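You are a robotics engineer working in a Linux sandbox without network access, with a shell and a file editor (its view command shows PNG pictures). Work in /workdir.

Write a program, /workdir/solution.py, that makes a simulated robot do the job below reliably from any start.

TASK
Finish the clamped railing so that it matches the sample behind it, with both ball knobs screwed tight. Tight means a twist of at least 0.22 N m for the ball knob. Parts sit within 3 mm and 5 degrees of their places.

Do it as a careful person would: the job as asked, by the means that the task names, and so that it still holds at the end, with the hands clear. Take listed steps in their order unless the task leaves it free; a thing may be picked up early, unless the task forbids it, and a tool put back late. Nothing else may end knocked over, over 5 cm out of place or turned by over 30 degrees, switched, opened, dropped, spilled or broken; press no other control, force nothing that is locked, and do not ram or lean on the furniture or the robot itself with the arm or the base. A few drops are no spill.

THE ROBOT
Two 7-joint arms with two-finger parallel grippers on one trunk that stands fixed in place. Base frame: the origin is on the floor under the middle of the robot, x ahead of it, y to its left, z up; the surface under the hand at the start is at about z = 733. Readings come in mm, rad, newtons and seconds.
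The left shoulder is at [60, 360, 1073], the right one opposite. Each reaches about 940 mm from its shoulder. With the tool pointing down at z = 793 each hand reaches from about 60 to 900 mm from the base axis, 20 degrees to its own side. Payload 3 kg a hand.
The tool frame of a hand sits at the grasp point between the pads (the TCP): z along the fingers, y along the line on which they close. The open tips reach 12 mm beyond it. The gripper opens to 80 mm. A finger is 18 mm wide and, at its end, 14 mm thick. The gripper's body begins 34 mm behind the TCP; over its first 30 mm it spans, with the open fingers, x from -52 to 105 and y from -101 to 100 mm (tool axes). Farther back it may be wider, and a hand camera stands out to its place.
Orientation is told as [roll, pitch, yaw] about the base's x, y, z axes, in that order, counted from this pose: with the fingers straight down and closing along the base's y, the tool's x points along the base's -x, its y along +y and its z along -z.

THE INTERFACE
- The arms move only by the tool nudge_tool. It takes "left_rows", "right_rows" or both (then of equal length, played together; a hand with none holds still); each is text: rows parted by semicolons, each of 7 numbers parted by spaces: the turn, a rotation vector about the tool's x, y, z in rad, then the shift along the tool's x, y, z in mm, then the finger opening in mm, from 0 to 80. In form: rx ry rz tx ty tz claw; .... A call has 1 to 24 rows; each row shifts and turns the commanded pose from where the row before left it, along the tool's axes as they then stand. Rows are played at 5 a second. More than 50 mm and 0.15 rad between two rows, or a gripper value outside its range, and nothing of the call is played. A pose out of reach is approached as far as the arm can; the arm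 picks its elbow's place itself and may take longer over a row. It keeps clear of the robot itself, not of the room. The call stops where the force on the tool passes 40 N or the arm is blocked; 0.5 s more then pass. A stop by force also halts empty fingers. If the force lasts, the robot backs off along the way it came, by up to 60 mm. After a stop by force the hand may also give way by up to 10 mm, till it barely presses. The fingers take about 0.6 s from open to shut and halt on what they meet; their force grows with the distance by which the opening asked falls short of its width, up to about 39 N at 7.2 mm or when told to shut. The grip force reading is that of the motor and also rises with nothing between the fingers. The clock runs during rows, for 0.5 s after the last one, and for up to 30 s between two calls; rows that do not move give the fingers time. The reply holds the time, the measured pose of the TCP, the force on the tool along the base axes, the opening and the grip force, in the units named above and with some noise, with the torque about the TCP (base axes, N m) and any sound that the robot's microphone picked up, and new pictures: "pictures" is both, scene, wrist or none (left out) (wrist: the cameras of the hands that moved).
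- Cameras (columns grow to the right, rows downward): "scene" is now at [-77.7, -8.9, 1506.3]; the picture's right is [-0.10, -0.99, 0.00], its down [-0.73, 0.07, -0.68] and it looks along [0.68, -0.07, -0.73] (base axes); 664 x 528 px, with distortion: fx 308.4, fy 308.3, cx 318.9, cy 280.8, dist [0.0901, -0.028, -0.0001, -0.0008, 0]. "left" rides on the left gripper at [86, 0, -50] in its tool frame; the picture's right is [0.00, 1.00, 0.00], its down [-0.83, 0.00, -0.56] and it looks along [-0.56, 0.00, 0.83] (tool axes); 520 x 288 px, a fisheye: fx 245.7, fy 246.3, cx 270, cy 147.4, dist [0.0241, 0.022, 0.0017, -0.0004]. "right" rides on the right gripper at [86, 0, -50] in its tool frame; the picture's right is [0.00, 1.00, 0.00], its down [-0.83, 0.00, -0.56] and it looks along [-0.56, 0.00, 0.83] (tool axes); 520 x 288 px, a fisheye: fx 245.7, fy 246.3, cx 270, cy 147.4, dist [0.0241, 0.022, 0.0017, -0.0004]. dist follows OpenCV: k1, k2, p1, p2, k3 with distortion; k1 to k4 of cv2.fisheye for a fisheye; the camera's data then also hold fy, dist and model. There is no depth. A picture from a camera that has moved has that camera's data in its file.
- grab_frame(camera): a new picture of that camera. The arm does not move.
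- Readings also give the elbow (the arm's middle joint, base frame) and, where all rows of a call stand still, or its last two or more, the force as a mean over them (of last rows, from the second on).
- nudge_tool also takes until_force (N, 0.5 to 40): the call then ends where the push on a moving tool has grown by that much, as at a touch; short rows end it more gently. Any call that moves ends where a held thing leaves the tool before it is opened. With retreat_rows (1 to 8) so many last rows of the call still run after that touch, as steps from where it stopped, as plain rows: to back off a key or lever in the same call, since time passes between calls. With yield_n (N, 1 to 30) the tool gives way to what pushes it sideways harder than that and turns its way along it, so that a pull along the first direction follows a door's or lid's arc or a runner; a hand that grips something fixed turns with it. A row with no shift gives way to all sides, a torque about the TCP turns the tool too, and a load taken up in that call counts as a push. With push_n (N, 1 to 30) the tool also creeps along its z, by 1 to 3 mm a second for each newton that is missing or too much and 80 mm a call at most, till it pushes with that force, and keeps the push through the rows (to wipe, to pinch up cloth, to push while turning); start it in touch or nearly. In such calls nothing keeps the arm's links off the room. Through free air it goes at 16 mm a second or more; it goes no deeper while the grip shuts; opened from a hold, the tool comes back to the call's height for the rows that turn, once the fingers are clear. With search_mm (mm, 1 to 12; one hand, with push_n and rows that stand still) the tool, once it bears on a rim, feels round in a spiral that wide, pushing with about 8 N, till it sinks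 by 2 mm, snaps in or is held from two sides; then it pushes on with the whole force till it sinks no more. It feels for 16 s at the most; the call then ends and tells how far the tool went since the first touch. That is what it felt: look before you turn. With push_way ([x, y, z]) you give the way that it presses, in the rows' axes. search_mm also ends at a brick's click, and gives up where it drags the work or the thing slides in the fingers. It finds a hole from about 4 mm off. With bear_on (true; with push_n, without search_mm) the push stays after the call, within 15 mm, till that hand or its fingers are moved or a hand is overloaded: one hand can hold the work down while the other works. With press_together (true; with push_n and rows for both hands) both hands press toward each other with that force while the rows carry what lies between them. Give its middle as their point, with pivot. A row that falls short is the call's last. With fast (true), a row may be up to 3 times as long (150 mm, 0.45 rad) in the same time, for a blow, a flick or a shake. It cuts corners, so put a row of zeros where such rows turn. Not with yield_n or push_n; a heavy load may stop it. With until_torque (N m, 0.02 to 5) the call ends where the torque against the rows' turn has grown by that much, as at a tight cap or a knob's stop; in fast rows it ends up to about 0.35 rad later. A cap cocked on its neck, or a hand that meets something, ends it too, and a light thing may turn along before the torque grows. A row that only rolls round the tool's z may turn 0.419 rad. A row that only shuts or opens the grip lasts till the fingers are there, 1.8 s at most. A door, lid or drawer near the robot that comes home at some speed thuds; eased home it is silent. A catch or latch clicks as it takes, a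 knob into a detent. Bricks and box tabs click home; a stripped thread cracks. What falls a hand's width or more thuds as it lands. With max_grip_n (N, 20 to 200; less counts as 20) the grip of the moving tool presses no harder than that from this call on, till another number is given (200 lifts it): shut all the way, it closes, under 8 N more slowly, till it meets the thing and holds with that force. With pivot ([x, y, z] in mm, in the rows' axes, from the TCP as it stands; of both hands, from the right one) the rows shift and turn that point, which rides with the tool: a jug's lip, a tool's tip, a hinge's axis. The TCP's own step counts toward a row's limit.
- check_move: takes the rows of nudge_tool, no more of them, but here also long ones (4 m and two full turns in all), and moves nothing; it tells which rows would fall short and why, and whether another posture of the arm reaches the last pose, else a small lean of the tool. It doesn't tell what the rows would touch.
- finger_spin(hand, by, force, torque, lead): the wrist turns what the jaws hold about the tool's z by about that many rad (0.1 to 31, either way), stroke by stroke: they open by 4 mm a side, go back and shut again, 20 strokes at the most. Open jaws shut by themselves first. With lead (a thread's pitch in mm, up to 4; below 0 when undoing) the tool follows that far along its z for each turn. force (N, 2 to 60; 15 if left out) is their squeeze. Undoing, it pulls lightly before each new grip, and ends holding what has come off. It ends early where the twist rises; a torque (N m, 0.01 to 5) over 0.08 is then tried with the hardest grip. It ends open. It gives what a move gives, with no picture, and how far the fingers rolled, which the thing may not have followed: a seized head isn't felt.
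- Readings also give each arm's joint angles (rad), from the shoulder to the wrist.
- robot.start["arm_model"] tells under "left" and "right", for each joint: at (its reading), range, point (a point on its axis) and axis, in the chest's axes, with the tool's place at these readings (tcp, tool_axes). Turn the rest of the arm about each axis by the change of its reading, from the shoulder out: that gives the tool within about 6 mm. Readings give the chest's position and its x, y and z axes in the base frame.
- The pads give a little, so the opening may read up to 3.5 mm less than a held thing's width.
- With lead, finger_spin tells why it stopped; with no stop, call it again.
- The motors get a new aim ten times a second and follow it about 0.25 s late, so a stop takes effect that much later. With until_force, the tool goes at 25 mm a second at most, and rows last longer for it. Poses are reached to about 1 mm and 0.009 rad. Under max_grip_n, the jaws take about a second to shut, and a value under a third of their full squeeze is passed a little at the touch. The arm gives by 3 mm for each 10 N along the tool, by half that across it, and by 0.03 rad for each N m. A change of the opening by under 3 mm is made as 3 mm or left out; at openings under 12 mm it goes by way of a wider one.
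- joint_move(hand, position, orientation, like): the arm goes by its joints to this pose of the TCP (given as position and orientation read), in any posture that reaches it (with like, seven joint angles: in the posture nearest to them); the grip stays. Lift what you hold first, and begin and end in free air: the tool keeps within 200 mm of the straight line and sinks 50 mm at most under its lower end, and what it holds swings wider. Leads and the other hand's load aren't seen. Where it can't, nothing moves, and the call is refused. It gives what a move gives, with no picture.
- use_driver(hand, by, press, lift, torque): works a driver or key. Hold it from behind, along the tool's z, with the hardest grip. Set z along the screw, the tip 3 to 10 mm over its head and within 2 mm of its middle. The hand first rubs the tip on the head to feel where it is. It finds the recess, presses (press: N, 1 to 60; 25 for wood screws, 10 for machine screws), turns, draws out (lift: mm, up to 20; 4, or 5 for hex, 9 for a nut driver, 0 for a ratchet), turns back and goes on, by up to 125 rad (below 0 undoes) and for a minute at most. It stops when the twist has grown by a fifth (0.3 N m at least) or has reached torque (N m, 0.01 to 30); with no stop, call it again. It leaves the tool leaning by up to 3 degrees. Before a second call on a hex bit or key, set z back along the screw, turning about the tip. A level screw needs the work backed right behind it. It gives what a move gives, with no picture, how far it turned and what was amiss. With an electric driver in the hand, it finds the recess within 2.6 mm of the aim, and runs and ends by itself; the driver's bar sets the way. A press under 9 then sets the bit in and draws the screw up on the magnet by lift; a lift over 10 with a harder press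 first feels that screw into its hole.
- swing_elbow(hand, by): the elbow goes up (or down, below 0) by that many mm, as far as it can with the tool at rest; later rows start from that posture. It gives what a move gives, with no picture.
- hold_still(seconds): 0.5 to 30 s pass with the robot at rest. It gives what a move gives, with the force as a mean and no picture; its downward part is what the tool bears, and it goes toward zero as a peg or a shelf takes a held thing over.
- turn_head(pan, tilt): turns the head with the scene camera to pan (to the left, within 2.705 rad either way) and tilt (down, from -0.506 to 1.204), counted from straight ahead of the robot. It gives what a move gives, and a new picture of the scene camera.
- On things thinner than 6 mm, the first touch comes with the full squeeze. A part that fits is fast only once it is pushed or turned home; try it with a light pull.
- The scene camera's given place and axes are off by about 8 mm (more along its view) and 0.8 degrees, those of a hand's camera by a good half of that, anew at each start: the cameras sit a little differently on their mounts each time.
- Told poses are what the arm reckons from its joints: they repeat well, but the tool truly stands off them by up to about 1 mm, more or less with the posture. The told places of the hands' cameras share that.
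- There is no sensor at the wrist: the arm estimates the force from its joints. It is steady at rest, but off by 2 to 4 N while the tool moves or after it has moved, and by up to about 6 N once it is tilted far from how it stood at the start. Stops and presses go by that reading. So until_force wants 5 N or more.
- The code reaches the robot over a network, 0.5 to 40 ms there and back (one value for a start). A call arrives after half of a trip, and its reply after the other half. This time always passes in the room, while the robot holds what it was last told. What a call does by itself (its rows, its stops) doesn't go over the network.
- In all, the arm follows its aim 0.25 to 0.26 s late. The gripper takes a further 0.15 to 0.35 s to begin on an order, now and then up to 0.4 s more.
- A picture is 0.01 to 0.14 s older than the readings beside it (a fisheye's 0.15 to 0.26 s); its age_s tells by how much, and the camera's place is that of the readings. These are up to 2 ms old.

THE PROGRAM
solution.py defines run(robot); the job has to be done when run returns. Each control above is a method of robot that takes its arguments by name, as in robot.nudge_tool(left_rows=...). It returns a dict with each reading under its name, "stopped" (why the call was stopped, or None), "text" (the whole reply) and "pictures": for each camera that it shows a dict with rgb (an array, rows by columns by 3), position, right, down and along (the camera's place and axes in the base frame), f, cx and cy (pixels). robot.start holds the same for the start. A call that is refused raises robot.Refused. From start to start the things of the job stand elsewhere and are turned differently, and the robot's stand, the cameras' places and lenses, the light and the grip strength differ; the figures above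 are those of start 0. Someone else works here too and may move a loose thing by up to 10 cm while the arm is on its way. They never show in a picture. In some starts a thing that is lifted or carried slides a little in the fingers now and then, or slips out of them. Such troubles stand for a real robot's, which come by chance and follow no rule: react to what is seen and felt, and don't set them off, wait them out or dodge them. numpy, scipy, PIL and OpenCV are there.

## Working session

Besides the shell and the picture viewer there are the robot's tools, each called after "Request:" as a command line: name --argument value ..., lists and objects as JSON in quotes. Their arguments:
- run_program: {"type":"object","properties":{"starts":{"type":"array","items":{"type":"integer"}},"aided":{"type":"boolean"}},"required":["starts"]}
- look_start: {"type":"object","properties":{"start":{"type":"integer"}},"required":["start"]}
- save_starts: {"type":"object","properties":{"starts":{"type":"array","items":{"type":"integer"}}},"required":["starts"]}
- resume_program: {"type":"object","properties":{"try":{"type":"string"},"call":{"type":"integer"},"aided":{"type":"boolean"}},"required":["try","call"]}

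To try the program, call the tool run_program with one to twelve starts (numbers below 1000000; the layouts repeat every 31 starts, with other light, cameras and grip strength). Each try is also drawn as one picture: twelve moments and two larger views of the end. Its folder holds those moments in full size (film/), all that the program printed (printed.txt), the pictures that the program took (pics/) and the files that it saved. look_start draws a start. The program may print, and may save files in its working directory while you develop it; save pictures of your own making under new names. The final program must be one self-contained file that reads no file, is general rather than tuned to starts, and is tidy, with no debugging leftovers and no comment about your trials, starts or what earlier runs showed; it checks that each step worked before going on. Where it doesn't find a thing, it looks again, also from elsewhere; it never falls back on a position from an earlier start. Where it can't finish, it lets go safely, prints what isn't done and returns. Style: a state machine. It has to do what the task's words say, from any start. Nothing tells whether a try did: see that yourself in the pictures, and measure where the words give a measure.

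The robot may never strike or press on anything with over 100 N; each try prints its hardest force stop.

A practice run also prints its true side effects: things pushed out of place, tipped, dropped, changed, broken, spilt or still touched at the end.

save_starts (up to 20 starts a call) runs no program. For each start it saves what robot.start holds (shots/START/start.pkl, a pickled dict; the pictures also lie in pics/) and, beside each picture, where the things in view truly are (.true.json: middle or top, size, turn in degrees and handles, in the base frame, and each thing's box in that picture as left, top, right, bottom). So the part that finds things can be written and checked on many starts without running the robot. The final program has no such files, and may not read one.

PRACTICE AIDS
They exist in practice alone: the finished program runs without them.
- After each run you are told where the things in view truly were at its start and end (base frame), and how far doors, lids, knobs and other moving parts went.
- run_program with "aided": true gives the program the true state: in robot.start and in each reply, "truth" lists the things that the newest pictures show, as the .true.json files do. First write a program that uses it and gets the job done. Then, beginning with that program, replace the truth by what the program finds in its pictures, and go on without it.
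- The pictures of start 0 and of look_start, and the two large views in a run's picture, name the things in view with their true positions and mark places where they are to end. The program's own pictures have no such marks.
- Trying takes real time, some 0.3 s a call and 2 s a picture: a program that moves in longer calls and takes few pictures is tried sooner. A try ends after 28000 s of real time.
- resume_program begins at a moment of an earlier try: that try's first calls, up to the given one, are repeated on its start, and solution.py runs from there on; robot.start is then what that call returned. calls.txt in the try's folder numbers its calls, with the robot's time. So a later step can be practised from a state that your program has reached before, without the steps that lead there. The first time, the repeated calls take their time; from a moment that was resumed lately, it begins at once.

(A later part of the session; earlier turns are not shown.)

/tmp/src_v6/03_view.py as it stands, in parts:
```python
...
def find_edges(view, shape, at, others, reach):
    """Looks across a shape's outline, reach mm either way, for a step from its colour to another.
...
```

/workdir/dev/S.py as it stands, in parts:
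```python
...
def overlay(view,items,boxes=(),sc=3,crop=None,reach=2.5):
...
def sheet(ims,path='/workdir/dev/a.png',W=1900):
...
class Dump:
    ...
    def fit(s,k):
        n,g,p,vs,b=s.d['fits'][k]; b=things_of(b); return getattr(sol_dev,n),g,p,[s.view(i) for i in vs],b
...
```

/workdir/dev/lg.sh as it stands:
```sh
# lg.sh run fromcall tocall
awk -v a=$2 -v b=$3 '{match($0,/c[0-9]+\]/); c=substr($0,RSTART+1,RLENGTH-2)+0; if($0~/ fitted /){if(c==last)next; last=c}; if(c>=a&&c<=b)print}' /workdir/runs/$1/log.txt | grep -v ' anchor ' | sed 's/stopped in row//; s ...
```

View /workdir/dev/a.png

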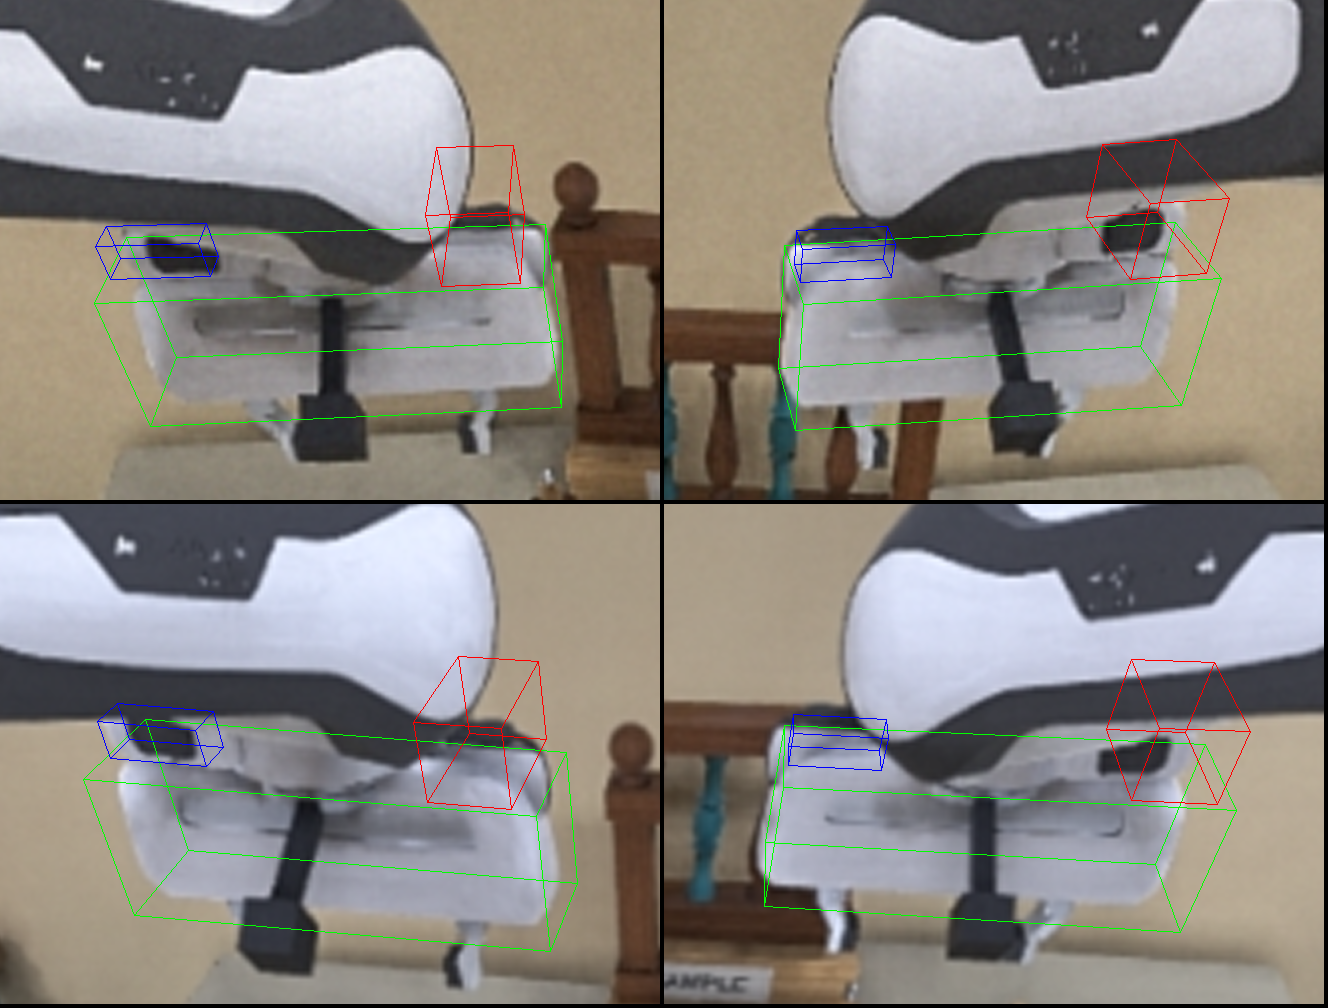

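```bash
cd /workdir; bash dev/lg.sh 026_start28 40 700 150 | grep -v -E 'BACK_OFF|CHOOSE|CARRY' | awk 'NR<=34 || NR>=88' | head -90
```

```text
[126s c41] fit#1 refit VASE [20] sup 0.98 n 118 err 0.3 moved [ 0.3 0. -0.1] 0.6
[130s c43] fit#2 refit VASE [20, 21] sup 0.94 n 200 err 0.3 moved [ 0.2 0.5 -0.1] 0.7
[131s c44] q [0.25, 0.76, 0.28, 1.74, -0.26, 0.66, 0.43] solve [0.49, 0.73, 0.01, 1.74, 0.03, 0.65, 0.25]
[133s c45] glide [639.5 -32.7 772.3] at [639.9 -32.6 771.2] F [0.4 0.1 0.7]
[135s c46] right {'until_force': 8} -> 7: FORCE [640.5 -32.6 768.3] F [ 0.2 0.4 -0.4] w 0.0 
[135s c46] glide [639.5 -32.7 756.3] at [640.5 -32.6 768.3] F [ 0.2 0.4 -0.4]
[146s c50] fit#3 refit VASE [22] sup 0.96 n 105 err 0.3 moved [-0.1 7. -0.1] 7.1
[152s c53] cpu 16
[152s c53] SHOVE brown baluster [643.6 98.4 749.1] r(37,43,t-2)o0s0.8 (array([-6.1, 84.3, 0. ]), array([-2.5, 84.2, 0. ]))
[177s c56] fit#4 refit VASE [24] sup 0.93 n 118 err 0.3 moved [ 0.2 0.3 -0.1] 0.5
[177s c56] GONE fit#5 top rail [566. 60.8 746.2] [24]
[177s c56] SETBACK the brown baluster, or a thing beside it, is no longer where it was
[185s c60] SURVEY
[224s c79] SHOVE brown baluster [644.3 98.8 748.3] r(37,43,t-2)o0s0.8 (array([-5.9, 84.3, 0. ]), array([-2.3, 84.2, 0. ]))
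[254s c82] fit#6 refit VASE [33] sup 0.95 n 114 err 0.3 moved [-0.6 -0.1 -0. ] 0.8
[254s c82] GONE fit#7 top rail [565.6 61.1 745.8] [33]
[254s c82] SETBACK the brown baluster, or a thing beside it, is no longer where it was
[263s c86] SURVEY
[302s c105] SHOVE brown baluster [643.8 98.4 748.7] r(37,43,t-2)o0s0.8 (array([-6.2, 84.3, 0. ]), array([-2.6, 84.2, 0. ]))
[330s c108] fit#8 refit VASE [42] sup 0.93 n 115 err 0.3 moved [-0.4 0.1 -0.1] 0.6
[330s c108] GONE fit#9 top rail [565.9 61.1 746.1] [42]
[330s c108] SETBACK the brown baluster, or a thing beside it, is no longer where it was
[338s c112] SURVEY
[377s c131] SHOVE brown baluster [643.9 98.5 748.6] r(37,43,t-2)o0s0.8 (array([-6. , 84.3, 0. ]), array([-2.4, 84.2, 0. ]))
[403s c134] fit#10 refit VASE [51] sup 0.95 n 119 err 0.4 moved [-0.5 0.1 -0.1] 0.8
[403s c134] GONE fit#11 top rail [565.7 60.9 746. ] [51]
[403s c134] SETBACK the brown baluster, or a thing beside it, is no longer where it was
[412s c138] SURVEY
[450s c156] SHOVE brown baluster [644. 98.5 748.6] r(37,43,t-2)o0s0.8 (array([-6. , 84.3, 0. ]), array([-2.4, 84.2, 0. ]))
[476s c159] fit#12 refit VASE [60] sup 0.91 n 115 err 0.3 moved [-0.3 -0. -0.1] 0.8
[476s c159] GONE fit#13 top rail [565.9 60.8 746.1] [60]
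[476s c159] SETBACK the brown baluster, or a thing beside it, is no longer where it was
[485s c163] SURVEY
[524s c182] cpu 15
[926s c345] RELEASE
[932s c350] fit#51 confirm VASE [118, 119] sup 0.96 n 121 err 0.7 moved [-0.5 0.3 0. ] 0.8
[943s c355] PICK brown baluster [643.6 175.3 748.5] l(-71,-15,t-6)o40s1.1 
[948s c357] fit#52 refit VASE [121] sup 0.95 n 89 err 0.4 moved [ 0.2 -0. 0.1] 0.7
[952s c359] fit#53 refit VASE [121, 122] sup 0.93 n 149 err 0.3 moved [-0.3 -0.2 0.1] 0.6
[962s c365] fit#54 fitted VASE [123] sup 0.97 n 36 err 0.8 moved [ 0.7 1.4 -8.2] 17.2
[972s c367] LAY_DOWN brown baluster [641.3 176. 835. ] l(-71,-15,t-0)o50s2.5 
[972s c368] fit#55 fitted VASE [124] sup 1.00 n 44 err 0.7 moved [-0.4 0. 0.2] 1.0
[975s c370] lower -> -1.7
[982s c374] fit#56 refit VASE [125] sup 0.97 n 101 err 0.4 moved [ 0.6 2.5 -0. ] 6.2
[986s c376] PICK brown baluster [430.3 162.2 748.8] r(71,45,t0)o50s2.2 seat 
[994s c379] fit#57 refit VASE [127] sup 0.97 n 150 err 0.3 moved [-1.1 -0.5 -0.1] 1.6
[998s c381] fit#58 refit VASE [127, 128] sup 0.99 n 281 err 0.3 moved [ 0.4 0.3 -0.1] 0.5
[1007s c386] right {} -> 4: the held thing left the tool [365.5 202.6 817.3] F [0.5 0.8 2. ] w 0.0 
[1007s c386] SETBACK the brown baluster did not come up: 4: the held thing left the tool
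[1014s c390] SURVEY
[1056s c410] PICK brown baluster [430.2 181. 749.4] r(71,45,t0)o50s1.4 seat 
[1068s c413] fit#59 refit VASE [137] sup 0.98 n 151 err 0.3 moved [ 0.5 0.1 -0.1] 1.0
[1071s c415] fit#60 refit VASE [137, 138] sup 0.97 n 277 err 0.3 moved [-0.3 -0.1 -0.2] 0.5
[1082s c421] fit#61 fitted VASE [139] sup 0.94 n 85 err 1.0 moved [ 0.3 0.2 -1. ] 1.2
[1090s c423] FIT brown baluster [430. 181.5 842.4] r(71,45,t0)o50s2.2 seat 
[1094s c426] fit#64 fitted VASE [140, 141] sup 0.95 n 202 err 0.2 moved [-0.2 -0.2 -0.1] 0.4
[1098s c428] lower -> -0.1
[1098s c428] RELEASE
[1106s c433] fit#67 confirm VASE [142, 143] sup 0.98 n 139 err 0.7 moved [ 0.3 0.2 -0.3] 0.5
[1119s c437] PICK teal baluster [ 660.3 -310.2 827.6] r(71,90,t-0)o50s2.5 seat 
[1123s c439] fit#68 refit BOBBIN [145] sup 0.95 n 56 err 0.6 moved [-0.4 -0.1 -0. ] 0.5
[1127s c441] fit#69 refit BOBBIN [145, 146] sup 0.94 n 123 err 0.4 moved [ 0. -0.1 0.1] 0.2
[1137s c447] fit#70 fitted BOBBIN [147] sup 0.99 n 66 err 0.7 moved [-0.9 0.3 -0.7] 1.7
[1140s c448] right {} -> 11: the held thing left the tool [671. -65.6 958.9] F [0.3 0.1 0.8] w 0.0 
[1140s c448] SETBACK the right hand did not get there: 11: the held thing left the tool
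[1149s c452] SURVEY
[1228s c488] cpu 15
[1228s c489] PICK teal baluster [ 730. -310.4 827.8] r(71,90,t-0)o50s2.5 seat 
[1241s c491] fit#71 refit BOBBIN [163] sup 0.85 n 62 err 0.6 moved [-0.5 -0.3 -0. ] 0.7
[1245s c493] fit#72 refit BOBBIN [163, 164] sup 0.94 n 144 err 0.4 moved [ 0.3 0.2 -0. ] 0.7
[1255s c499] fit#73 fitted BOBBIN [165] sup 0.96 n 86 err 0.8 moved [0.5 0.3 0. ] 0.7
[1262s c501] FIT teal baluster [ 729.9 -310. 923. ] r(71,90,t-0)o50s2.5 seat 
[1266s c504] fit#76 fitted BOBBIN [166, 167] sup 0.97 n 170 err 0.3 moved [-0.4 -0.2 0.1] 0.8
[1269s c506] lower -> -0.5
[1269s c506] RELEASE
[1276s c511] fit#79 confirm BOBBIN [168, 169] sup 0.91 n 126 err 0.5 moved [ 0.7 -0.7 -0.7] 1.3
[1284s c514] SURVEY
[1398s c562] cpu 31
[1398s c563] SURVEY
[1510s c611] cpu 28
[1510s c612] SURVEY
[1627s c662] cpu 27
[1627s c663] GIVE_UP
```

```bash
cd /workdir; grep -n 'hand_cloud\|BODY_CLOUD\|HAND_BODY' dev/src/*.py | cut -c1-200
```

```text
dev/src/02_shapes.py:180:HAND_BODY = np.array([[(-32, -102, -100), (32, 102, -34)], [(-52, -16, -85), (-26, 16, -48)],
dev/src/02_shapes.py:196:BODY_CLOUD = np.concatenate([tapered(box_skin(*HAND_BODY[0], 13))]
dev/src/02_shapes.py:197:                            + [box_skin(low, high, step) for (low, high), step in zip(HAND_BODY[1:], (16, 15, 25, 18, 23))])
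dev/src/02_shapes.py:206:def hand_cloud(opening):
dev/src/02_shapes.py:207:    return np.concatenate([finger_cloud(opening), BODY_CLOUD])
dev/src/06_grips.py:21:    return not ((points > HAND_BODY[:, :1] - 3) & (points < HAND_BODY[:, 1:] + 3)).all(-1).any()
dev/src/06_grips.py:167:        body = carried(tools[left], BODY_CLOUD)
dev/src/06_grips.py:294:        ease = np.minimum(self.terrain.room(carried(tools, hand_cloud(0))), 12)
dev/src/07_rig.py:124:        cloud = hand_cloud(self.width(hand))
dev/src/07_rig.py:137:        if not terrain.room(carried(last_stretch, BODY_CLOUD)).all():
dev/src/07_rig.py:185:        tools = tools[(place(tools)[:, 0] > 300) & (terrain.room(carried(tools, hand_cloud(80)[::2])) >= 20)
dev/src/09_tactics.py:63:        cloud = np.concatenate([*footprint(part.shape, places)] + [carried(h.tool, hand_cloud(h.opening)) for h in holds])
dev/src/10_job.py:213:        if not self.scene.terrain().room(carried(shifted(aim, -lift * UP), BODY_CLOUD)):
dev/src/10_job.py:384:        lowest = carried(start, np.concatenate([load, hand_cloud(80)]))[:, 2].min()
dev/src/10_job.py:390:            if terrain.room(carried(down, np.concatenate([load, hand_cloud(80)]))) and rig.reaches(hand, [over, down], terrain, load):
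```

```bash
cd /workdir/dev; export OMP_NUM_THREADS=1 OPENBLAS_NUM_THREADS=1; cat src/03_view.py | sed -n '75,265p'; cat > t57.py <<'E'
from S import *
D=Dump('026_start28'); sh,g,p,vs,b=D.fit(5)
ims=[overlay(vs[0],[(sh,p)],b,sc=2,reach=4)]
for v in vs:
    e=find_edges(v,sh,p,b,4); print((e.weights>.3).sum(),((e.weights>.3)|e.due).sum(),len(e.points))
im=cv2.imread(sorted(glob.glob('../runs/026_start28/film/*'))[-1]); ims.append(cv2.resize(im[100:260,200:440],None,fx=3.6,fy=3.6,interpolation=cv2.INTER_CUBIC))
sheet(ims,W=2000)
E
python3 t57.py
```

```text
        return pixels, ahead & ((pixels > 3) & (pixels < size - 4)).all(-1)

    def sample(self, pixels, image=None):
        """The picture, or an image of its size, between its pixels."""
        image = self.rgb if image is None else image
        count = pixels[..., 0].size
        flat = np.zeros((count // 1024 + 1, 1024, 2), np.float32)
        flat.reshape(-1, 2)[:count] = np.clip(pixels.reshape(-1, 2), -1, 2000)
        out = cv2.remap(image, flat, None, cv2.INTER_LINEAR, borderMode=cv2.BORDER_REPLICATE)
        return out.reshape((-1,) + image.shape[2:])[:count].reshape(pixels.shape[:-1] + image.shape[2:])

    def tinted(self, colour):
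        if colour not in self.tints:
            self.tints[colour] = tint(cv2.GaussianBlur(self.rgb, (0, 0), 0.7), colour).astype(np.float32)
        return self.tints[colour]

    def mm_per_pixel(self, points):
        return np.linalg.norm(points - self.eye, axis=-1) / self.focal[0]


# ---------------------------------------------------------------- fitting a shape to its edges

def outline(shape, eye):
    """Points on a shape's outline and on the rims of its holes, with tangents, outward ways and colours."""
    points, tangents, first, second = np.moveaxis(shape.edges, 1, 0)
    sight = points - eye
    keep = (np.sum(sight * first, 1) * np.sum(sight * second, 1) < 0) & np.isin(shape.edge_colours, list(CHROMA))
    points, tangents, colours = points[keep], tangents[keep], shape.edge_colours[keep]
    outward = unit(np.cross(tangents, sight[keep]))
    outward *= np.sign(np.sum(outward * (first + second)[keep], 1))[:, None]
    rays = points + outward * (0.6 + 0.004 * np.linalg.norm(sight[keep], axis=1))[:, None] - eye
    free = np.ones(len(points), bool)
    for piece in shape.pieces:
        slope, height = rays @ piece.planes[:, :3].T, piece.planes @ np.append(eye, 1)
        meet = -height / np.where(np.abs(slope) < 1e-9, 1e-9, slope)
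        free &= np.where(slope < 0, meet, 0).max(1) > np.where(slope >= 0, meet, np.inf).min(1)
    parts = [(points[free], tangents[free], outward[free], colours[free])]
    ring = yawed(np.linspace(0, 2 * np.pi, 20, endpoint=False))
    for hole in shape.holes:
        if unit(eye - hole[:3])[2] > 0.35:
            rim = hole[:3] + hole[3] * ring[:, :, 0]
            seen = ~hidden(eye, rim + 2 * UP, (shape.middles, shape.halves), 0.5)
            parts.append((rim[seen], ring[seen, :, 1], ring[seen, :, 0], np.full(seen.sum(), "hole")))
    return [np.concatenate(column) for column in zip(*parts)]


CHROMA = {"brown": np.array([1, -1.45, 0.45]), "teal": np.array([-1, 1, 0]), "pale": np.array([0.6, 0, -0.6])}


@dataclass
class Edges:
    """Outline points of a shape in one view and where the picture has an edge beside each."""
    view: View
    points: np.ndarray
    normals: np.ndarray
    targets: np.ndarray
    weights: np.ndarray
    due: np.ndarray

    def misses(self, at):
        return np.sum((self.view.project(carried(at, self.points))[0] - self.targets) * self.normals, 1)


def find_edges(view, shape, at, others, reach):
    """Looks across a shape's outline, reach mm either way, for a step from its colour to another.

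    Where one of the other things stands behind it in the same colour, no edge is due and none is believed.
    """
    points, tangents, outward, colours = outline(shape, carried(inverse(at), view.eye[None])[0])
    world = carried(at, points)
    pixels, seen = view.project(world)
    seen[seen] = ~hidden(view.eye, world[seen], joined(solids(others), view.robot_boxes))
    points, tangents, outward, colours, world, pixels = (
        column[seen] for column in (points, tangents, outward, colours, world, pixels))
    along = unit(view.project(carried(at, points + 0.1 * tangents))[0] - pixels)
    normals = along[:, ::-1] * [1, -1]
    normals *= np.sign(np.sum(normals * (view.project(carried(at, points + 0.1 * outward))[0] - pixels), 1))[:, None]
    span = np.clip(reach / view.mm_per_pixel(world), 1.5, 24)
    steps = np.arange(-2 * np.ceil(span.max(initial=2)) - 6, 2 * np.ceil(span.max(initial=2)) + 7) / 2
    lines = pixels[:, None] + steps[:, None] * normals[:, None]
    rgb = sum(view.sample(lines + side * along[:, None]) for side in (-1, 0, 1)) / 3
    count = len(steps) - 12

    def window(*offsets):
        return sum(rgb[:, 6 + k:6 + k + count] for k in offsets) / len(offsets)

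    inner, outer, step = window(-5, -4, -3, -2), window(2, 3, 4, 5), window(-2, -1) - window(1, 2)
    gate, strength = np.zeros((2,) + inner.shape[:2])
    for colour in np.unique(colours):
        own = colours == colour
        if colour == "hole":
            gate[own] = ramp(1 - inner[own, :, 0] / (outer[own, :, 0] + 0.01), 0.15, 0.4)
            strength[own] = np.maximum(-step[own, :, 0], 0)
        else:
            lit = ramp(outer[own].sum(-1) / (inner[own].sum(-1) + 0.01), 0.3, 0.55)
            gate[own] = ramp(tint(inner[own], colour) - lit * tint(outer[own], colour), 0.15, 0.7)
            strength[own] = np.maximum(step[own] @ CHROMA[colour], 0) + 0.25 * np.abs(step[own].mean(-1))
    offsets = steps[6:-6]
    peak = np.zeros(gate.shape, bool)
    peak[:, 1:-1] = (strength[:, 1:-1] >= strength[:, :-2]) & (strength[:, 1:-1] > strength[:, 2:])
    near = np.abs(offsets) / span[:, None]
    merit = gate * np.sqrt(strength) * peak * np.exp(-0.7 * near ** 2) * (near <= 1)
    best, row = np.clip(merit.argmax(1), 1, count - 2), np.arange(len(points))
    before, top, after = (strength[row, best + k] for k in (-1, 0, 1))
    found = offsets[best] + 0.25 * np.clip((after - before) / (2 * top - before - after + 1e-9), -1, 1)
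    weights = gate[row, best] * (merit[row, best] > 0)
    beside = carried(at, points + (found * view.mm_per_pixel(world))[:, None] * outward)
    due = np.ones(len(points), bool)
    for colour in set(colours) & set(CHROMA):
        own, alike = colours == colour, solids(others, colour)
        due[own] = ~backed(view.eye, world[own], alike, 2)
        weights[own] *= ~backed(view.eye, beside[own], alike, 2)
    return Edges(view, points, normals, pixels + found[:, None] * normals, weights, due)


@dataclass
class Fit:
    pose: np.ndarray
    support: float
    count: int
    error: float


def nudged(at, step):
    return pose(place(at) + step[:3], turn(step[3:]) @ axes(at))


def fit_shape(shape, guess, views, others, prior, reaches=(12, 7, 4, 2.5), calibrate=()):
    """Moves a shape, and the mounts of the cameras to calibrate, till its outline lies on the edges.

    prior(pose) gives residuals, in standard deviations, for what is known without the pictures.
    Blur lets the outline swell or shrink a little in each view, the more the smaller the shape is in it.
    """
    at, probes = guess, np.array([0.05] * 3 + [5e-4] * 3 + ([0.05] * 3 + [2e-4] * 3) * len(calibrate))
    for reach in reaches:
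        found = [e for e in (find_edges(view, shape, at, others, reach) for view in views) if len(e.points)]
        if not found:
            return Fit(guess, 0.0, 0, np.inf)
        grains = [e.view.mm_per_pixel(carried(at, e.points)) for e in found]
        scales = np.clip(0.35 * reach / np.concatenate(grains), 0.7, 8)
        weights = np.concatenate([e.weights / np.sqrt(1 + e.weights.sum() / 60) for e in found])
        mounts = [camera.offset for camera in calibrate]

        def residuals(step):
            for camera, mount, change in zip(calibrate, mounts, step[6:].reshape(-1, 6)):
                camera.adjust(mount + change)
            moved = nudged(at, step[:6])
            return np.concatenate([e.misses(moved) for e in found] + [prior(moved)] + [c.offset / c.spread for c in calibrate])

        base = residuals(0 * probes)
        slopes = np.stack([(residuals(probe) - base) / probe.sum() for probe in np.diag(probes)], 1)
        swells = np.repeat(np.diag([np.clip(0.5 * g.mean() ** 2, 0.15, 0.5) for g in grains]), [len(g) for g in grains], axis=0)
        slopes = np.hstack([slopes, np.pad(swells, ((0, len(base) - len(swells)), (0, 0)))])
        damping = np.diag([1e-3] * 3 + [4] * 3 + [0] * 6 * len(calibrate) + [1] * len(found))
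        left, trust = base, np.ones(len(base))
        for loose in (2, 1.5, 1, 1, 1):
            trust[:len(weights)] = weights / (1 + (left[:len(weights)] / (loose * scales)) ** 2) ** 2
            spread = np.linalg.inv((slopes.T * trust) @ slopes + damping)
            step = -spread @ (slopes.T * trust) @ base
            left = base + slopes @ step
        residuals(step[:len(probes)])
        at = nudged(at, step[:6])
    good = np.concatenate([e.weights > 0.3 for e in found]) & (np.abs(left[:len(weights)]) < 1.5 * scales)
    due = good | np.concatenate([e.due for e in found])
    return Fit(at, good.sum() / max(due.sum(), 1), int(good.sum()), float(np.sqrt(np.linalg.eigvalsh(spread[:3, :3])[-1])))


def near_prior(known, shift, twist):
    """A pose lies near a known one, by so many mm along and rad about its own axes."""
    back = inverse(known)

    def prior(at):
        change = back @ at
        return np.concatenate([place(change) / shift, turn_vector(axes(change)) / twist])
    return prior


def grip_prior(tool, known, shift, twist):
    """A held part lies near a known pose, by so many mm along and rad about the tool's axes."""
    def prior(at):
        change = inverse(tool) @ at @ inverse(known) @ tool
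        return np.concatenate([place(change) / shift, turn_vector(axes(change)) / twist])
    return prior


def level_prior(height, axis_rise=1.0, give=0.7):
    """A thing rests with its origin at this height and its z axis rising by this sine."""
    def prior(at):
        lean = at[:2, 2] if axis_rise == 1 else [at[2, 2] - axis_rise]
        return np.append(np.divide(lean, 0.006 * give), (at[2, 3] - height) / give)
    return prior
21 63 63
```

View /workdir/dev/a.png

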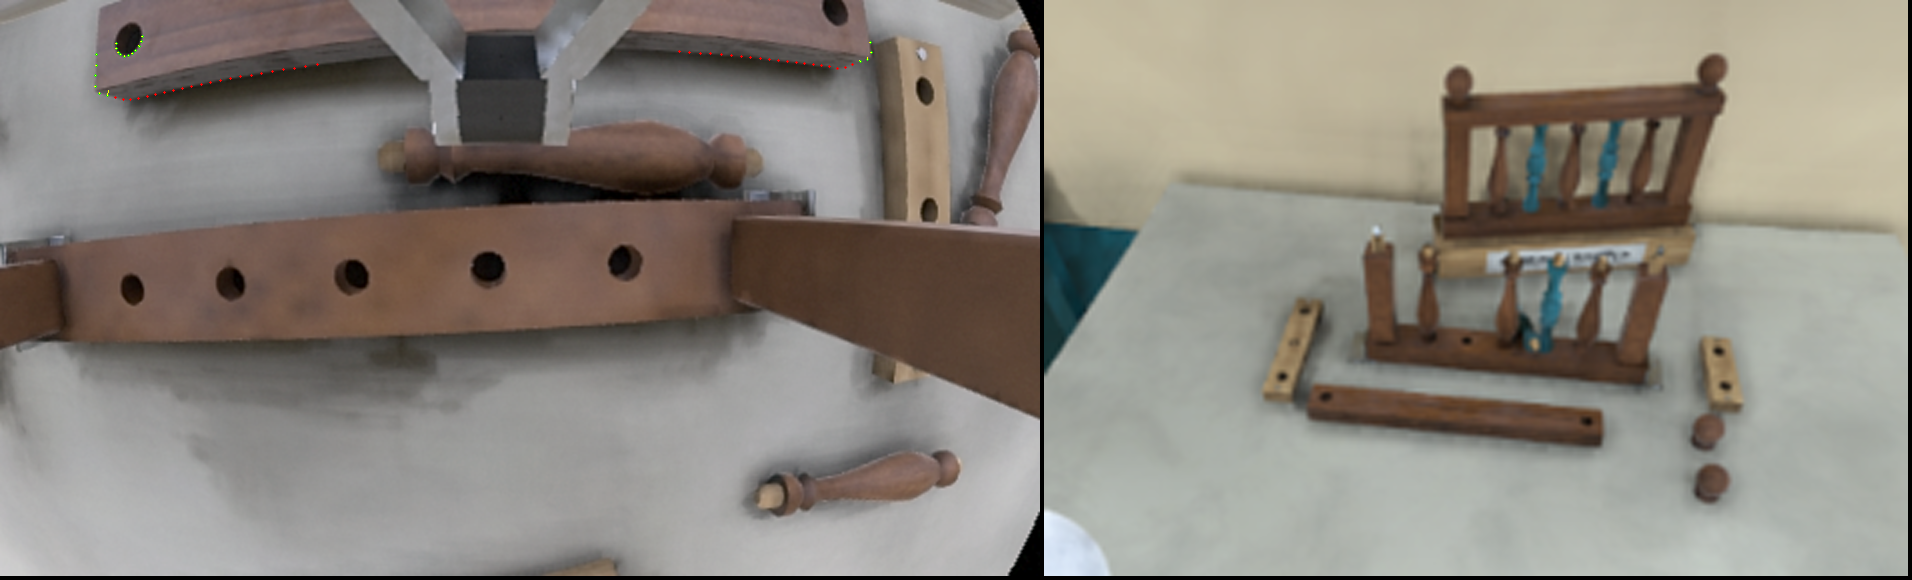

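```bash
cd /workdir/dev; cat src/04_find.py; sed -n 1,74p src/03_view.py | grep -n 'def \|^class'
```

```text
# ---------------------------------------------------------------- finding things

def tint_at(views, points, colour):
    """How much some points show a colour, in each view; and in which views they can be seen."""
    shown, seen = [], []
    for view in views:
        pixels, inside = view.project(points)
        shown.append(view.sample(pixels, view.tinted(colour)))
        seen.append(inside)
    return np.array(shown), np.array(seen)


def distinct_best(poses, scores, count, apart):
    best = []
    for k in np.argsort(-scores)[:4000]:
        if all(np.linalg.norm(place(poses[k]) - place(other)) > apart for other in best):
            best.append(poses[k])
        if len(best) == count:
            break
    return best


def likely_poses(views, poses, inside, outside, colour, count):
    """The poses at which some points of a thing show its colour most, and points beside it least."""
    shown, seen = tint_at(views, carried(poses, np.concatenate([inside, outside])), colour)
    mean = (shown * seen).sum(0) / (seen.sum(0) + 0.2)
    return distinct_best(poses, mean[:, :len(inside)].mean(1) - mean[:, len(inside):].mean(1), count, 25)


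def crosswise_poses(xs, ys, height):
    x, y, yaw = grid(xs, ys, np.radians(np.arange(60, 121, 6))).T
    return pose(np.stack([x, y, 0 * x + height], 1), yawed(yaw))


FRAME_INSIDE = np.concatenate([grid(np.arange(-140, 141, 56), [0], [-8]), grid([-POST_X, POST_X], [0], [30, 80, 130])])
FRAME_OUTSIDE = np.concatenate([grid([-215, -140, 140, 215], [0], [70, 125]), grid([-120, 0, 120], [45], [-FRAME_FOOT])])


def find_frame(view):
    """The frame's pose in a picture of the whole table, or None."""
    height = TABLE + FRAME_FOOT
    poses = crosswise_poses(np.arange(500, 900, 12), np.arange(-600, 601, 12), height)
    fits = [fit_shape(FRAME, guess, [view], [], level_prior(height), (20, 14, 9, 6))
            for guess in likely_poses([view], poses, FRAME_INSIDE, FRAME_OUTSIDE, "brown", 5)]
    best = max(fits, key=lambda fit: fit.support)
    return best.pose if best.support > 0.55 and best.count > 100 else None


def find_sample(views, frame):
    """The pose of the finished railing that stands behind the frame, or None."""
    height = TABLE + SAMPLE_FOOT
    x, y, _ = place(frame)
    poses = crosswise_poses(x + np.arange(130, 450, 12), y + np.arange(-350, 351, 12), height)
    inside = np.concatenate([FRAME_INSIDE, grid(np.arange(-160, 161, 64), [0], [163]), grid([-POST_X, POST_X], [0], [204])])
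    outside = np.concatenate([grid([-222, -145, 145, 222], [0], [80, 115]), grid([-120, 0, 120], [0], [205])])
    fits = [fit_shape(SAMPLE, guess, views, [Thing(FRAME, frame)], level_prior(height, give=2), (18, 12, 7, 4))
            for guess in likely_poses(views[:1], poses, inside, outside, "brown", 3)]
    best = max(fits, key=lambda fit: fit.support)
    return best.pose if best.support > 0.45 else None


def read_sample(views, sample, boxes):
    """The shape of the sample's baluster in each slot and whether its foot is down; None if unclear."""
    def share(points, colour):
        shown, seen = tint_at(views, points, colour)
        weights = np.array([inside * ~hidden(view.eye, points, joined(boxes, view.robot_boxes)) / view.mm_per_pixel(points) ** 2
                            * (abs(unit(view.eye - points[0]) @ sample[:3, 0]) < 0.6) for view, inside in zip(views, seen)])
        return (shown * weights).sum() / weights.sum() if weights.sum() > 0.2 else np.nan

    pattern = []
    for x in SLOT_X:
        middle = carried(sample, grid([x], [0], np.arange(40, 101, 10)))
        brown, teal = share(middle, "brown"), share(middle, "teal")
        low, high = (share(carried(sample, grid([x - 12.5, x + 12.5], [0], 75 + s + np.arange(-8, 9, 4))), "brown") for s in (-31, 31))
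        if teal > brown + 0.3:
            pattern.append((BOBBIN, True))
        elif brown > teal + 0.3 and abs(low - high) > 0.2:
            pattern.append((VASE, low > high))
        else:
            return None
    return pattern


def settle(shape, guess, views, others, reaches=(12, 7, 4, 2.5)):
    """Fits a loose part: as resting on the table, unless its edges show that it is propped up or tilted."""
    free = fit_shape(shape, guess, views, others, near_prior(guess, 15, 0.3), reaches)
    if shape in LYING and abs(guess[2, 2]) < 0.7:
        height, rise = LYING[shape]
    else:
        height, rise = STANDING.get(shape, guess[2, 3] - TABLE), 1
    level = fit_shape(shape, guess if free.support < 0.6 else free.pose, views, others, level_prior(TABLE + height, rise), reaches[1:])
    sunk = carried(free.pose, shape.cloud)[:, 2].min() < TABLE - 2.5
    return level if sunk or level.count >= 0.93 * free.count else free


class TableMap:
    """The colours that some views show just above the table, without the things already known."""
    CELL, HEIGHT = 3.0, TABLE + 16

    def __init__(self, views, centre, known):
        self.views, self.corner = views, centre[:2] - [450, 660]
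        self.size = (290, 440)
        points = grid(*[self.corner[k] + self.CELL * np.arange(self.size[k]) for k in (0, 1)], [self.HEIGHT])
        self.points = points.reshape(*self.size, 3)
        self.tints, self.weights = {colour: [] for colour in CHROMA}, []
        for view in views:
            pixels, seen = view.project(self.points)
            for colour, maps in self.tints.items():
                maps.append(view.sample(pixels, view.tinted(colour)))
            steepness = unit(view.eye - self.points)[..., 2]
            self.weights.append((seen * ramp(steepness, 0.2, 0.7) / view.mm_per_pixel(self.points)).astype(np.float32))
            self.blank(view, self.weights[-1], carried(view.robot_boxes[0], view.robot_boxes[1][:, None] * grid(*[(-1, 1)] * 3)))
        for thing in known:
            self.explain(thing)

    def blank(self, view, weights, pieces):
        eye = view.eye
        for corners in pieces:
            if corners[:, 2].min() < eye[2] - 10:
                stretch = (eye[2] - self.HEIGHT) / np.maximum(eye[2] - corners[:, 2:], 10)
                cells = (eye[:2] + (corners[:, :2] - eye[:2]) * stretch - self.corner) / self.CELL
                hull = cv2.convexHull(np.round(cells[:, ::-1]).astype(np.int32))
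                cv2.fillConvexPoly(weights, hull, 0)
                cv2.polylines(weights, [hull], True, 0, 2)

    def explain(self, thing):
        for view, weights in zip(self.views, self.weights):
            self.blank(view, weights, [carried(thing.pose, piece.corners) for piece in thing.shape.pieces])

    def evidence(self, colour):
        """From -1 where the views deny a thing of this colour to 1 where they all show one; 0 if unseen."""
        total = sum(self.weights)
        shown = sum(w * t for w, t in zip(self.weights, self.tints[colour]))
        return (2 * shown / (shown + 2.5 * (total - shown) + 1e-6) - 1) * total / (total + 0.05)

    def guesses(self, shape, colour, lying, count):
        """The resting poses at which a shape covers most of a colour and has least of it round it."""
        evidence, best, best_yaw = self.evidence(colour), np.full(self.size, -np.inf), np.zeros(self.size)
        radius = int(np.abs(shape.skin).max() / self.CELL) + 6
        yaws = [0] if shape is KNOB else np.radians(np.arange(0, 360, 6) if shape is VASE else np.arange(0, 180, 4))
        for yaw in yaws:
            body, at = np.zeros((2 * radius + 1,) * 2, np.float32), resting(shape, 0, 0, yaw, lying)
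            for piece in shape.pieces:
                if piece.colour == colour:
                    cells = carried(at, piece.corners)[:, 1::-1] / self.CELL + radius
                    cv2.fillConvexPoly(body, cv2.convexHull(np.round(cells).astype(np.int32)), 1)
            ring = cv2.dilate(body, np.ones((9, 9))) - cv2.dilate(body, np.ones((3, 3)))
            score = cv2.filter2D(evidence, -1, body / body.sum() - 0.5 * ring / ring.sum(), borderType=cv2.BORDER_CONSTANT)
            best_yaw[score > best], best = yaw, np.maximum(best, score)
        near = np.flatnonzero(best > 0.15)
        if not len(near):
            return []
        x, y, _ = self.points.reshape(-1, 3)[near].T
        return distinct_best(resting(shape, x, y, best_yaw.ravel()[near], lying), best.ravel()[near], count, 30)

    def standing_guesses(self, colour, height, count, known):
        """Places where a baluster of this colour may stand with its middle at a height."""
        feet = self.points[::2, ::2] * [1, 1, 0] + height * UP
        shown, seen = tint_at(self.views, feet[:, :, None] + grid([0], [0], [-55, -22, 0, 22, 65]), colour)
        score = ((shown * seen).sum(0) / (seen.sum(0) + 0.5)).mean(-1)
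        score -= 1.5 * cv2.GaussianBlur(score, (0, 0), 6)
        boxes, halves = solids(known)
        taken = (np.abs(carried(inverse(boxes), feet.reshape(-1, 3))) < halves[:, None] + 15).all(-1).any(0)
        return distinct_best(pose(feet.reshape(-1, 3)), np.where(taken, -1, score.ravel()), count, 30)


def overlaps(shape, at, things):
    """Whether the core of a part at this pose would lie inside other things."""
    boxes, halves = solids(things)
    inner = carried(inverse(boxes), carried(at, place(shape.middles)))
    return (np.abs(inner) < halves[:, None] - 3).all(-1).any(0).mean() > 0.2


def trusted(fit):
    return fit.support > 0.55 and fit.count >= 25


def guesses_for(shape, table, known):
    """Poses at which to try a shape, in each way in which it can rest."""
    colour = shape.pieces[-1].colour
    guesses = table.guesses(shape, colour, shape in (VASE, BOBBIN), 3)
    if shape is BOBBIN:
        return table.standing_guesses(colour, TABLE + STANDING[BOBBIN], 3, known) + guesses
    if shape is VASE:
        return guesses + [pose(place(g), yawed(np.pi) @ axes(g)) for g in guesses]
    if shape is KNOB:
        return guesses + [resting(KNOB, *place(g)[:2], yaw, True) for g in guesses[:2] for yaw in np.arange(6) * np.pi / 3]
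    return guesses


def nearest_views(views, position, count=7):
    return sorted(views, key=lambda view: np.linalg.norm(view.eye - position) + 1e4 * (not view.project(position)[1]))[:count]


def find_parts(views, frame, known, wanted):
    """Finds things of the wanted shapes on the table, the plainest first."""
    table, found, wanted = TableMap(views, place(frame), known), [], list(wanted)
    for least, shape in itertools.product((0.75, 0.55, 0.55), (BOBBIN, LONG_RACK, SHORT_RACK, RAIL, KNOB, VASE)):
        while shape in wanted:
            fits = []
            for guess in guesses_for(shape, table, known + found):
                fit = settle(shape, guess, nearest_views(views, place(guess)), known + found)
                if trusted(fit) and fit.support > least and not overlaps(shape, fit.pose, known + found):
                    fits.append(fit)
                    if shape not in (VASE, KNOB) or fit.support > 0.85:
                        break
            if not fits:
                break
            found.append(Thing(shape, max(fits, key=lambda fit: fit.support).pose))
            table.explain(found[-1])
            wanted.remove(shape)
    return found
4:class Camera:
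11:    def adjust(self, offset):
15:def tint(rgb, colour):
26:def told_pose(picture):
31:class View:
34:    def __init__(self, picture, told, camera, robot_boxes):
49:    def pose(self):
53:    def eye(self):
56:    def project(self, points):
```

```bash
cd /workdir; for r in 026_start25 026_start27; do echo == $r; bash dev/lg.sh $r 40 700 190 | grep -v -E 'BACK_OFF|CARRY|RELEASE|lower|FIT |fitted|confirm|refit (BOB|RAIL)' | head -42; done
```

```text
== 026_start25
[82s c40] PICK top rail [698.8 -34.5 746.6] r(0,0,t-0)o60s1.7 
[123s c51] LAY_DOWN top rail [699.5 -34.8 840.6] r(0,0,t-0)o71s2.4 
[126s c54] right {'until_force': 8} -> 8: FORCE [530.1 59.9 747.3] F [-0.4 0.3 -1.9] w 45.9 
[133s c58] CHOOSE
[138s c60] cpu 17
[138s c60] SHOVE brown baluster [855. -21.6 748.9] r(37,29,t-2)o0s1.4 (array([ 9.4, -2.1, 0. ]), array([ 5.9, -1.3, 0. ]))
[162s c63] fit#6 refit VASE [26] sup 0.81 n 123 err 0.3 moved [-0.1 -0. -0. ] 0.2
[165s c65] fit#7 refit VASE [26, 27] sup 0.71 n 201 err 0.3 moved [-0.6 -0.1 0. ] 0.9
[166s c66] q [0.31, 1.19, 0.12, 1.01, -0.64, 0.58, -2.1] solve [0.49, 1.19, -0.18, 1.04, -0.23, 0.52, -2.27]
[168s c67] glide [848. -59.1 774.8] at [848.4 -58.9 774.8] F [-2.1 2.5 -0.2]
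[170s c68] right {'until_force': 8} -> 8: FORCE [848.9 -58.5 771.1] F [-1. 1.4 0.9] w 0.0 
[170s c68] glide [848. -59.1 758.8] at [848.9 -58.5 771.1] F [-1. 1.4 0.9]
[177s c71] fit#8 refit VASE [28] sup 0.74 n 113 err 0.4 moved [ 0.1 -0.5 -0.1] 1.0
[177s c71] CHOOSE
[184s c74] cpu 36
[184s c74] PICK brown baluster [612.6 11. 749.2] l(71,30,t0)o40s1.0 seat 
[220s c77] fit#9 refit VASE [30] sup 0.93 n 125 err 0.3 moved [ 0.8 0.2 -0.1] 0.9
[223s c79] fit#10 refit VASE [30, 31] sup 0.96 n 235 err 0.3 moved [-0.5 0.5 -0.1] 1.0
[256s c97] CHOOSE
[269s c102] cpu 20
[269s c102] PICK brown baluster [727.2 306.3 749.3] l(-31,0,t-0)o57s2.6 
[292s c104] fit#18 refit VASE [38] sup 0.97 n 101 err 0.5 moved [ 0.4 -0.1 0. ] 0.5
[296s c106] fit#19 refit VASE [38, 39] sup 0.97 n 198 err 0.3 moved [ 0.3 0.3 -0.1] 0.5
[310s c113] LAY_DOWN brown baluster [727. 305.8 844.2] l(-31,0,t-0)o57s2.4 
[314s c116] left {'until_force': 8} -> 8: FORCE [556.3 314.4 752.9] F [-1.1 0.1 -1.1] w 32.3 
[320s c120] fit#22 refit VASE [42] sup 0.98 n 108 err 0.4 moved [-0.6 -1.2 0. ] 1.6
[320s c120] CHOOSE
[324s c122] cpu 19
[324s c122] PICK brown baluster [528.3 298.3 748.6] r(71,45,t0)o50s2.0 seat 
[352s c126] fit#23 refit VASE [44] sup 0.97 n 145 err 0.3 moved [-0.5 0.2 -0. ] 0.5
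[356s c128] fit#24 refit VASE [44, 45] sup 0.96 n 281 err 0.3 moved [ 0.1 0.1 -0.1] 0.3
[393s c147] CHOOSE
[403s c151] PICK teal baluster [ 831. -409.5 828. ] r(71,90,t-0)o50s2.5 seat 
[452s c173] CHOOSE
[461s c176] PICK teal baluster [ 760.7 -408.9 828.4] r(71,75,t-0)o50s2.3 seat 
[488s c187] right {} -> 11: the held thing left the tool [ 644.7 -148.5 995.6] F [-1.8 1.2 0.1] w 0.0 
[488s c187] SETBACK the right hand did not get there: 11: the held thing left the tool
[497s c191] SURVEY
[531s c209] CHOOSE
[531s c210] PICK teal baluster [ 707.2 -117.9 747.7] r(42,0,t-12)o40s2.1 
[570s c222] right {} -> 13: the held thing left the tool [ 658.6 -104.4 783. ] F [-0.7 1.8 -2.1] w 0.0 
[570s c222] SETBACK the right hand did not get there: 13: the held thing left the tool
== 026_start27
[80s c40] cpu 26
[80s c40] SHOVE brown baluster [810.3 18.3 748.2] l(-31,-14,t2)o0s0.2 SWING (array([ 4.9, 49.2, 0. ]), array([-1. , 48.4, 0. ]))
[138s c43] fit#1 refit VASE [20] sup 0.89 n 140 err 0.3 moved [1.4 0.7 0.1] 1.7
[141s c45] fit#2 refit VASE [20, 21] sup 0.80 n 240 err 0.3 moved [0.5 0.3 0.3] 1.2
[142s c46] q [0.42, 1.12, -0.02, 1.04, -0.11, 0.76, 0.35] solve [0.44, 1.12, -0.05, 1.05, -0.08, 0.76, 0.34]
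[144s c47] glide [813.9 48.2 785.5] at [814. 49.1 786.7] F [ 2. -1.8 1.4]
[147s c48] left {'until_force': 8} -> 11: FORCE [815.5 48.8 780.5] F [ 0.8 -0.4 0.2] w 0.0 
[147s c48] glide [813.9 48.2 769.5] at [815.5 48.8 780.5] F [ 0.8 -0.4 0.2]
[156s c51] fit#3 refit VASE [22] sup 0.82 n 113 err 0.3 moved [ -7.5 -19.5 0. ] 35.8
[156s c51] CHOOSE
[164s c55] cpu 27
[164s c55] PICK brown baluster [507.4 211.2 749.1] r(-31,0,t0)o57s2.6 
[197s c57] fit#4 refit VASE [24] sup 0.90 n 125 err 0.3 moved [-0.2 -0.2 -0. ] 0.4
[200s c59] fit#5 refit VASE [24, 25] sup 0.92 n 228 err 0.3 moved [ 0.2 0.1 -0.2] 0.6
[214s c66] LAY_DOWN brown baluster [507.1 211. 842.1] r(-31,0,t0)o57s2.5 
[224s c73] fit#8 refit VASE [28] sup 0.93 n 137 err 0.3 moved [ 0.6 1.2 -0.1] 1.3
[224s c73] CHOOSE
[231s c76] cpu 26
[231s c76] PICK brown baluster [450. 282. 748.8] l(71,45,t0)o50s2.2 seat 
[260s c78] fit#9 refit VASE [30] sup 0.97 n 148 err 0.3 moved [ 0.7 -0. -0.1] 1.1
[264s c80] fit#10 refit VASE [30, 31] sup 0.97 n 272 err 0.3 moved [ 0. 0.2 -0.1] 0.3
[301s c99] CHOOSE
[316s c105] cpu 36
[316s c105] PICK brown baluster [668.6 274.6 748.6] l(-71,0,t-18)o40s1.1 
[349s c107] fit#18 refit VASE [38] sup 0.92 n 122 err 0.4 moved [ 0.9 0.7 -0. ] 1.5
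[353s c109] fit#19 refit VASE [38, 39] sup 0.91 n 186 err 0.4 moved [ 0.1 0.1 -0.1] 0.3
[373s c117] LAY_DOWN brown baluster [669.3 283.9 839.5] l(-71,0,t-0)o50s2.2 
[384s c124] fit#22 refit VASE [42] sup 0.85 n 122 err 0.5 moved [-1.5 1.7 -0. ] 3.4
[384s c124] CHOOSE
[391s c128] cpu 17
[391s c128] PICK brown baluster [507.8 322.6 748.7] r(71,45,t0)o50s2.1 seat 
[417s c131] fit#23 refit VASE [44] sup 0.97 n 148 err 0.3 moved [-0.2 0.6 0. ] 1.1
[420s c133] fit#24 refit VASE [44, 45] sup 0.97 n 275 err 0.3 moved [-0.2 -0.4 -0. ] 1.1
[466s c152] CHOOSE
[478s c157] PICK teal baluster [ 779.9 -308.6 827.1] r(71,90,t-0)o50s2.5 seat 
[524s c179] CHOOSE
[534s c183] PICK teal baluster [ 710. -308.6 827.3] r(71,75,t-0)o50s2.3 seat 
[579s c206] CHOOSE
[588s c209] SURVEY
[621s c224] CHOOSE
[621s c225] SURVEY
[660s c240] CHOOSE
```

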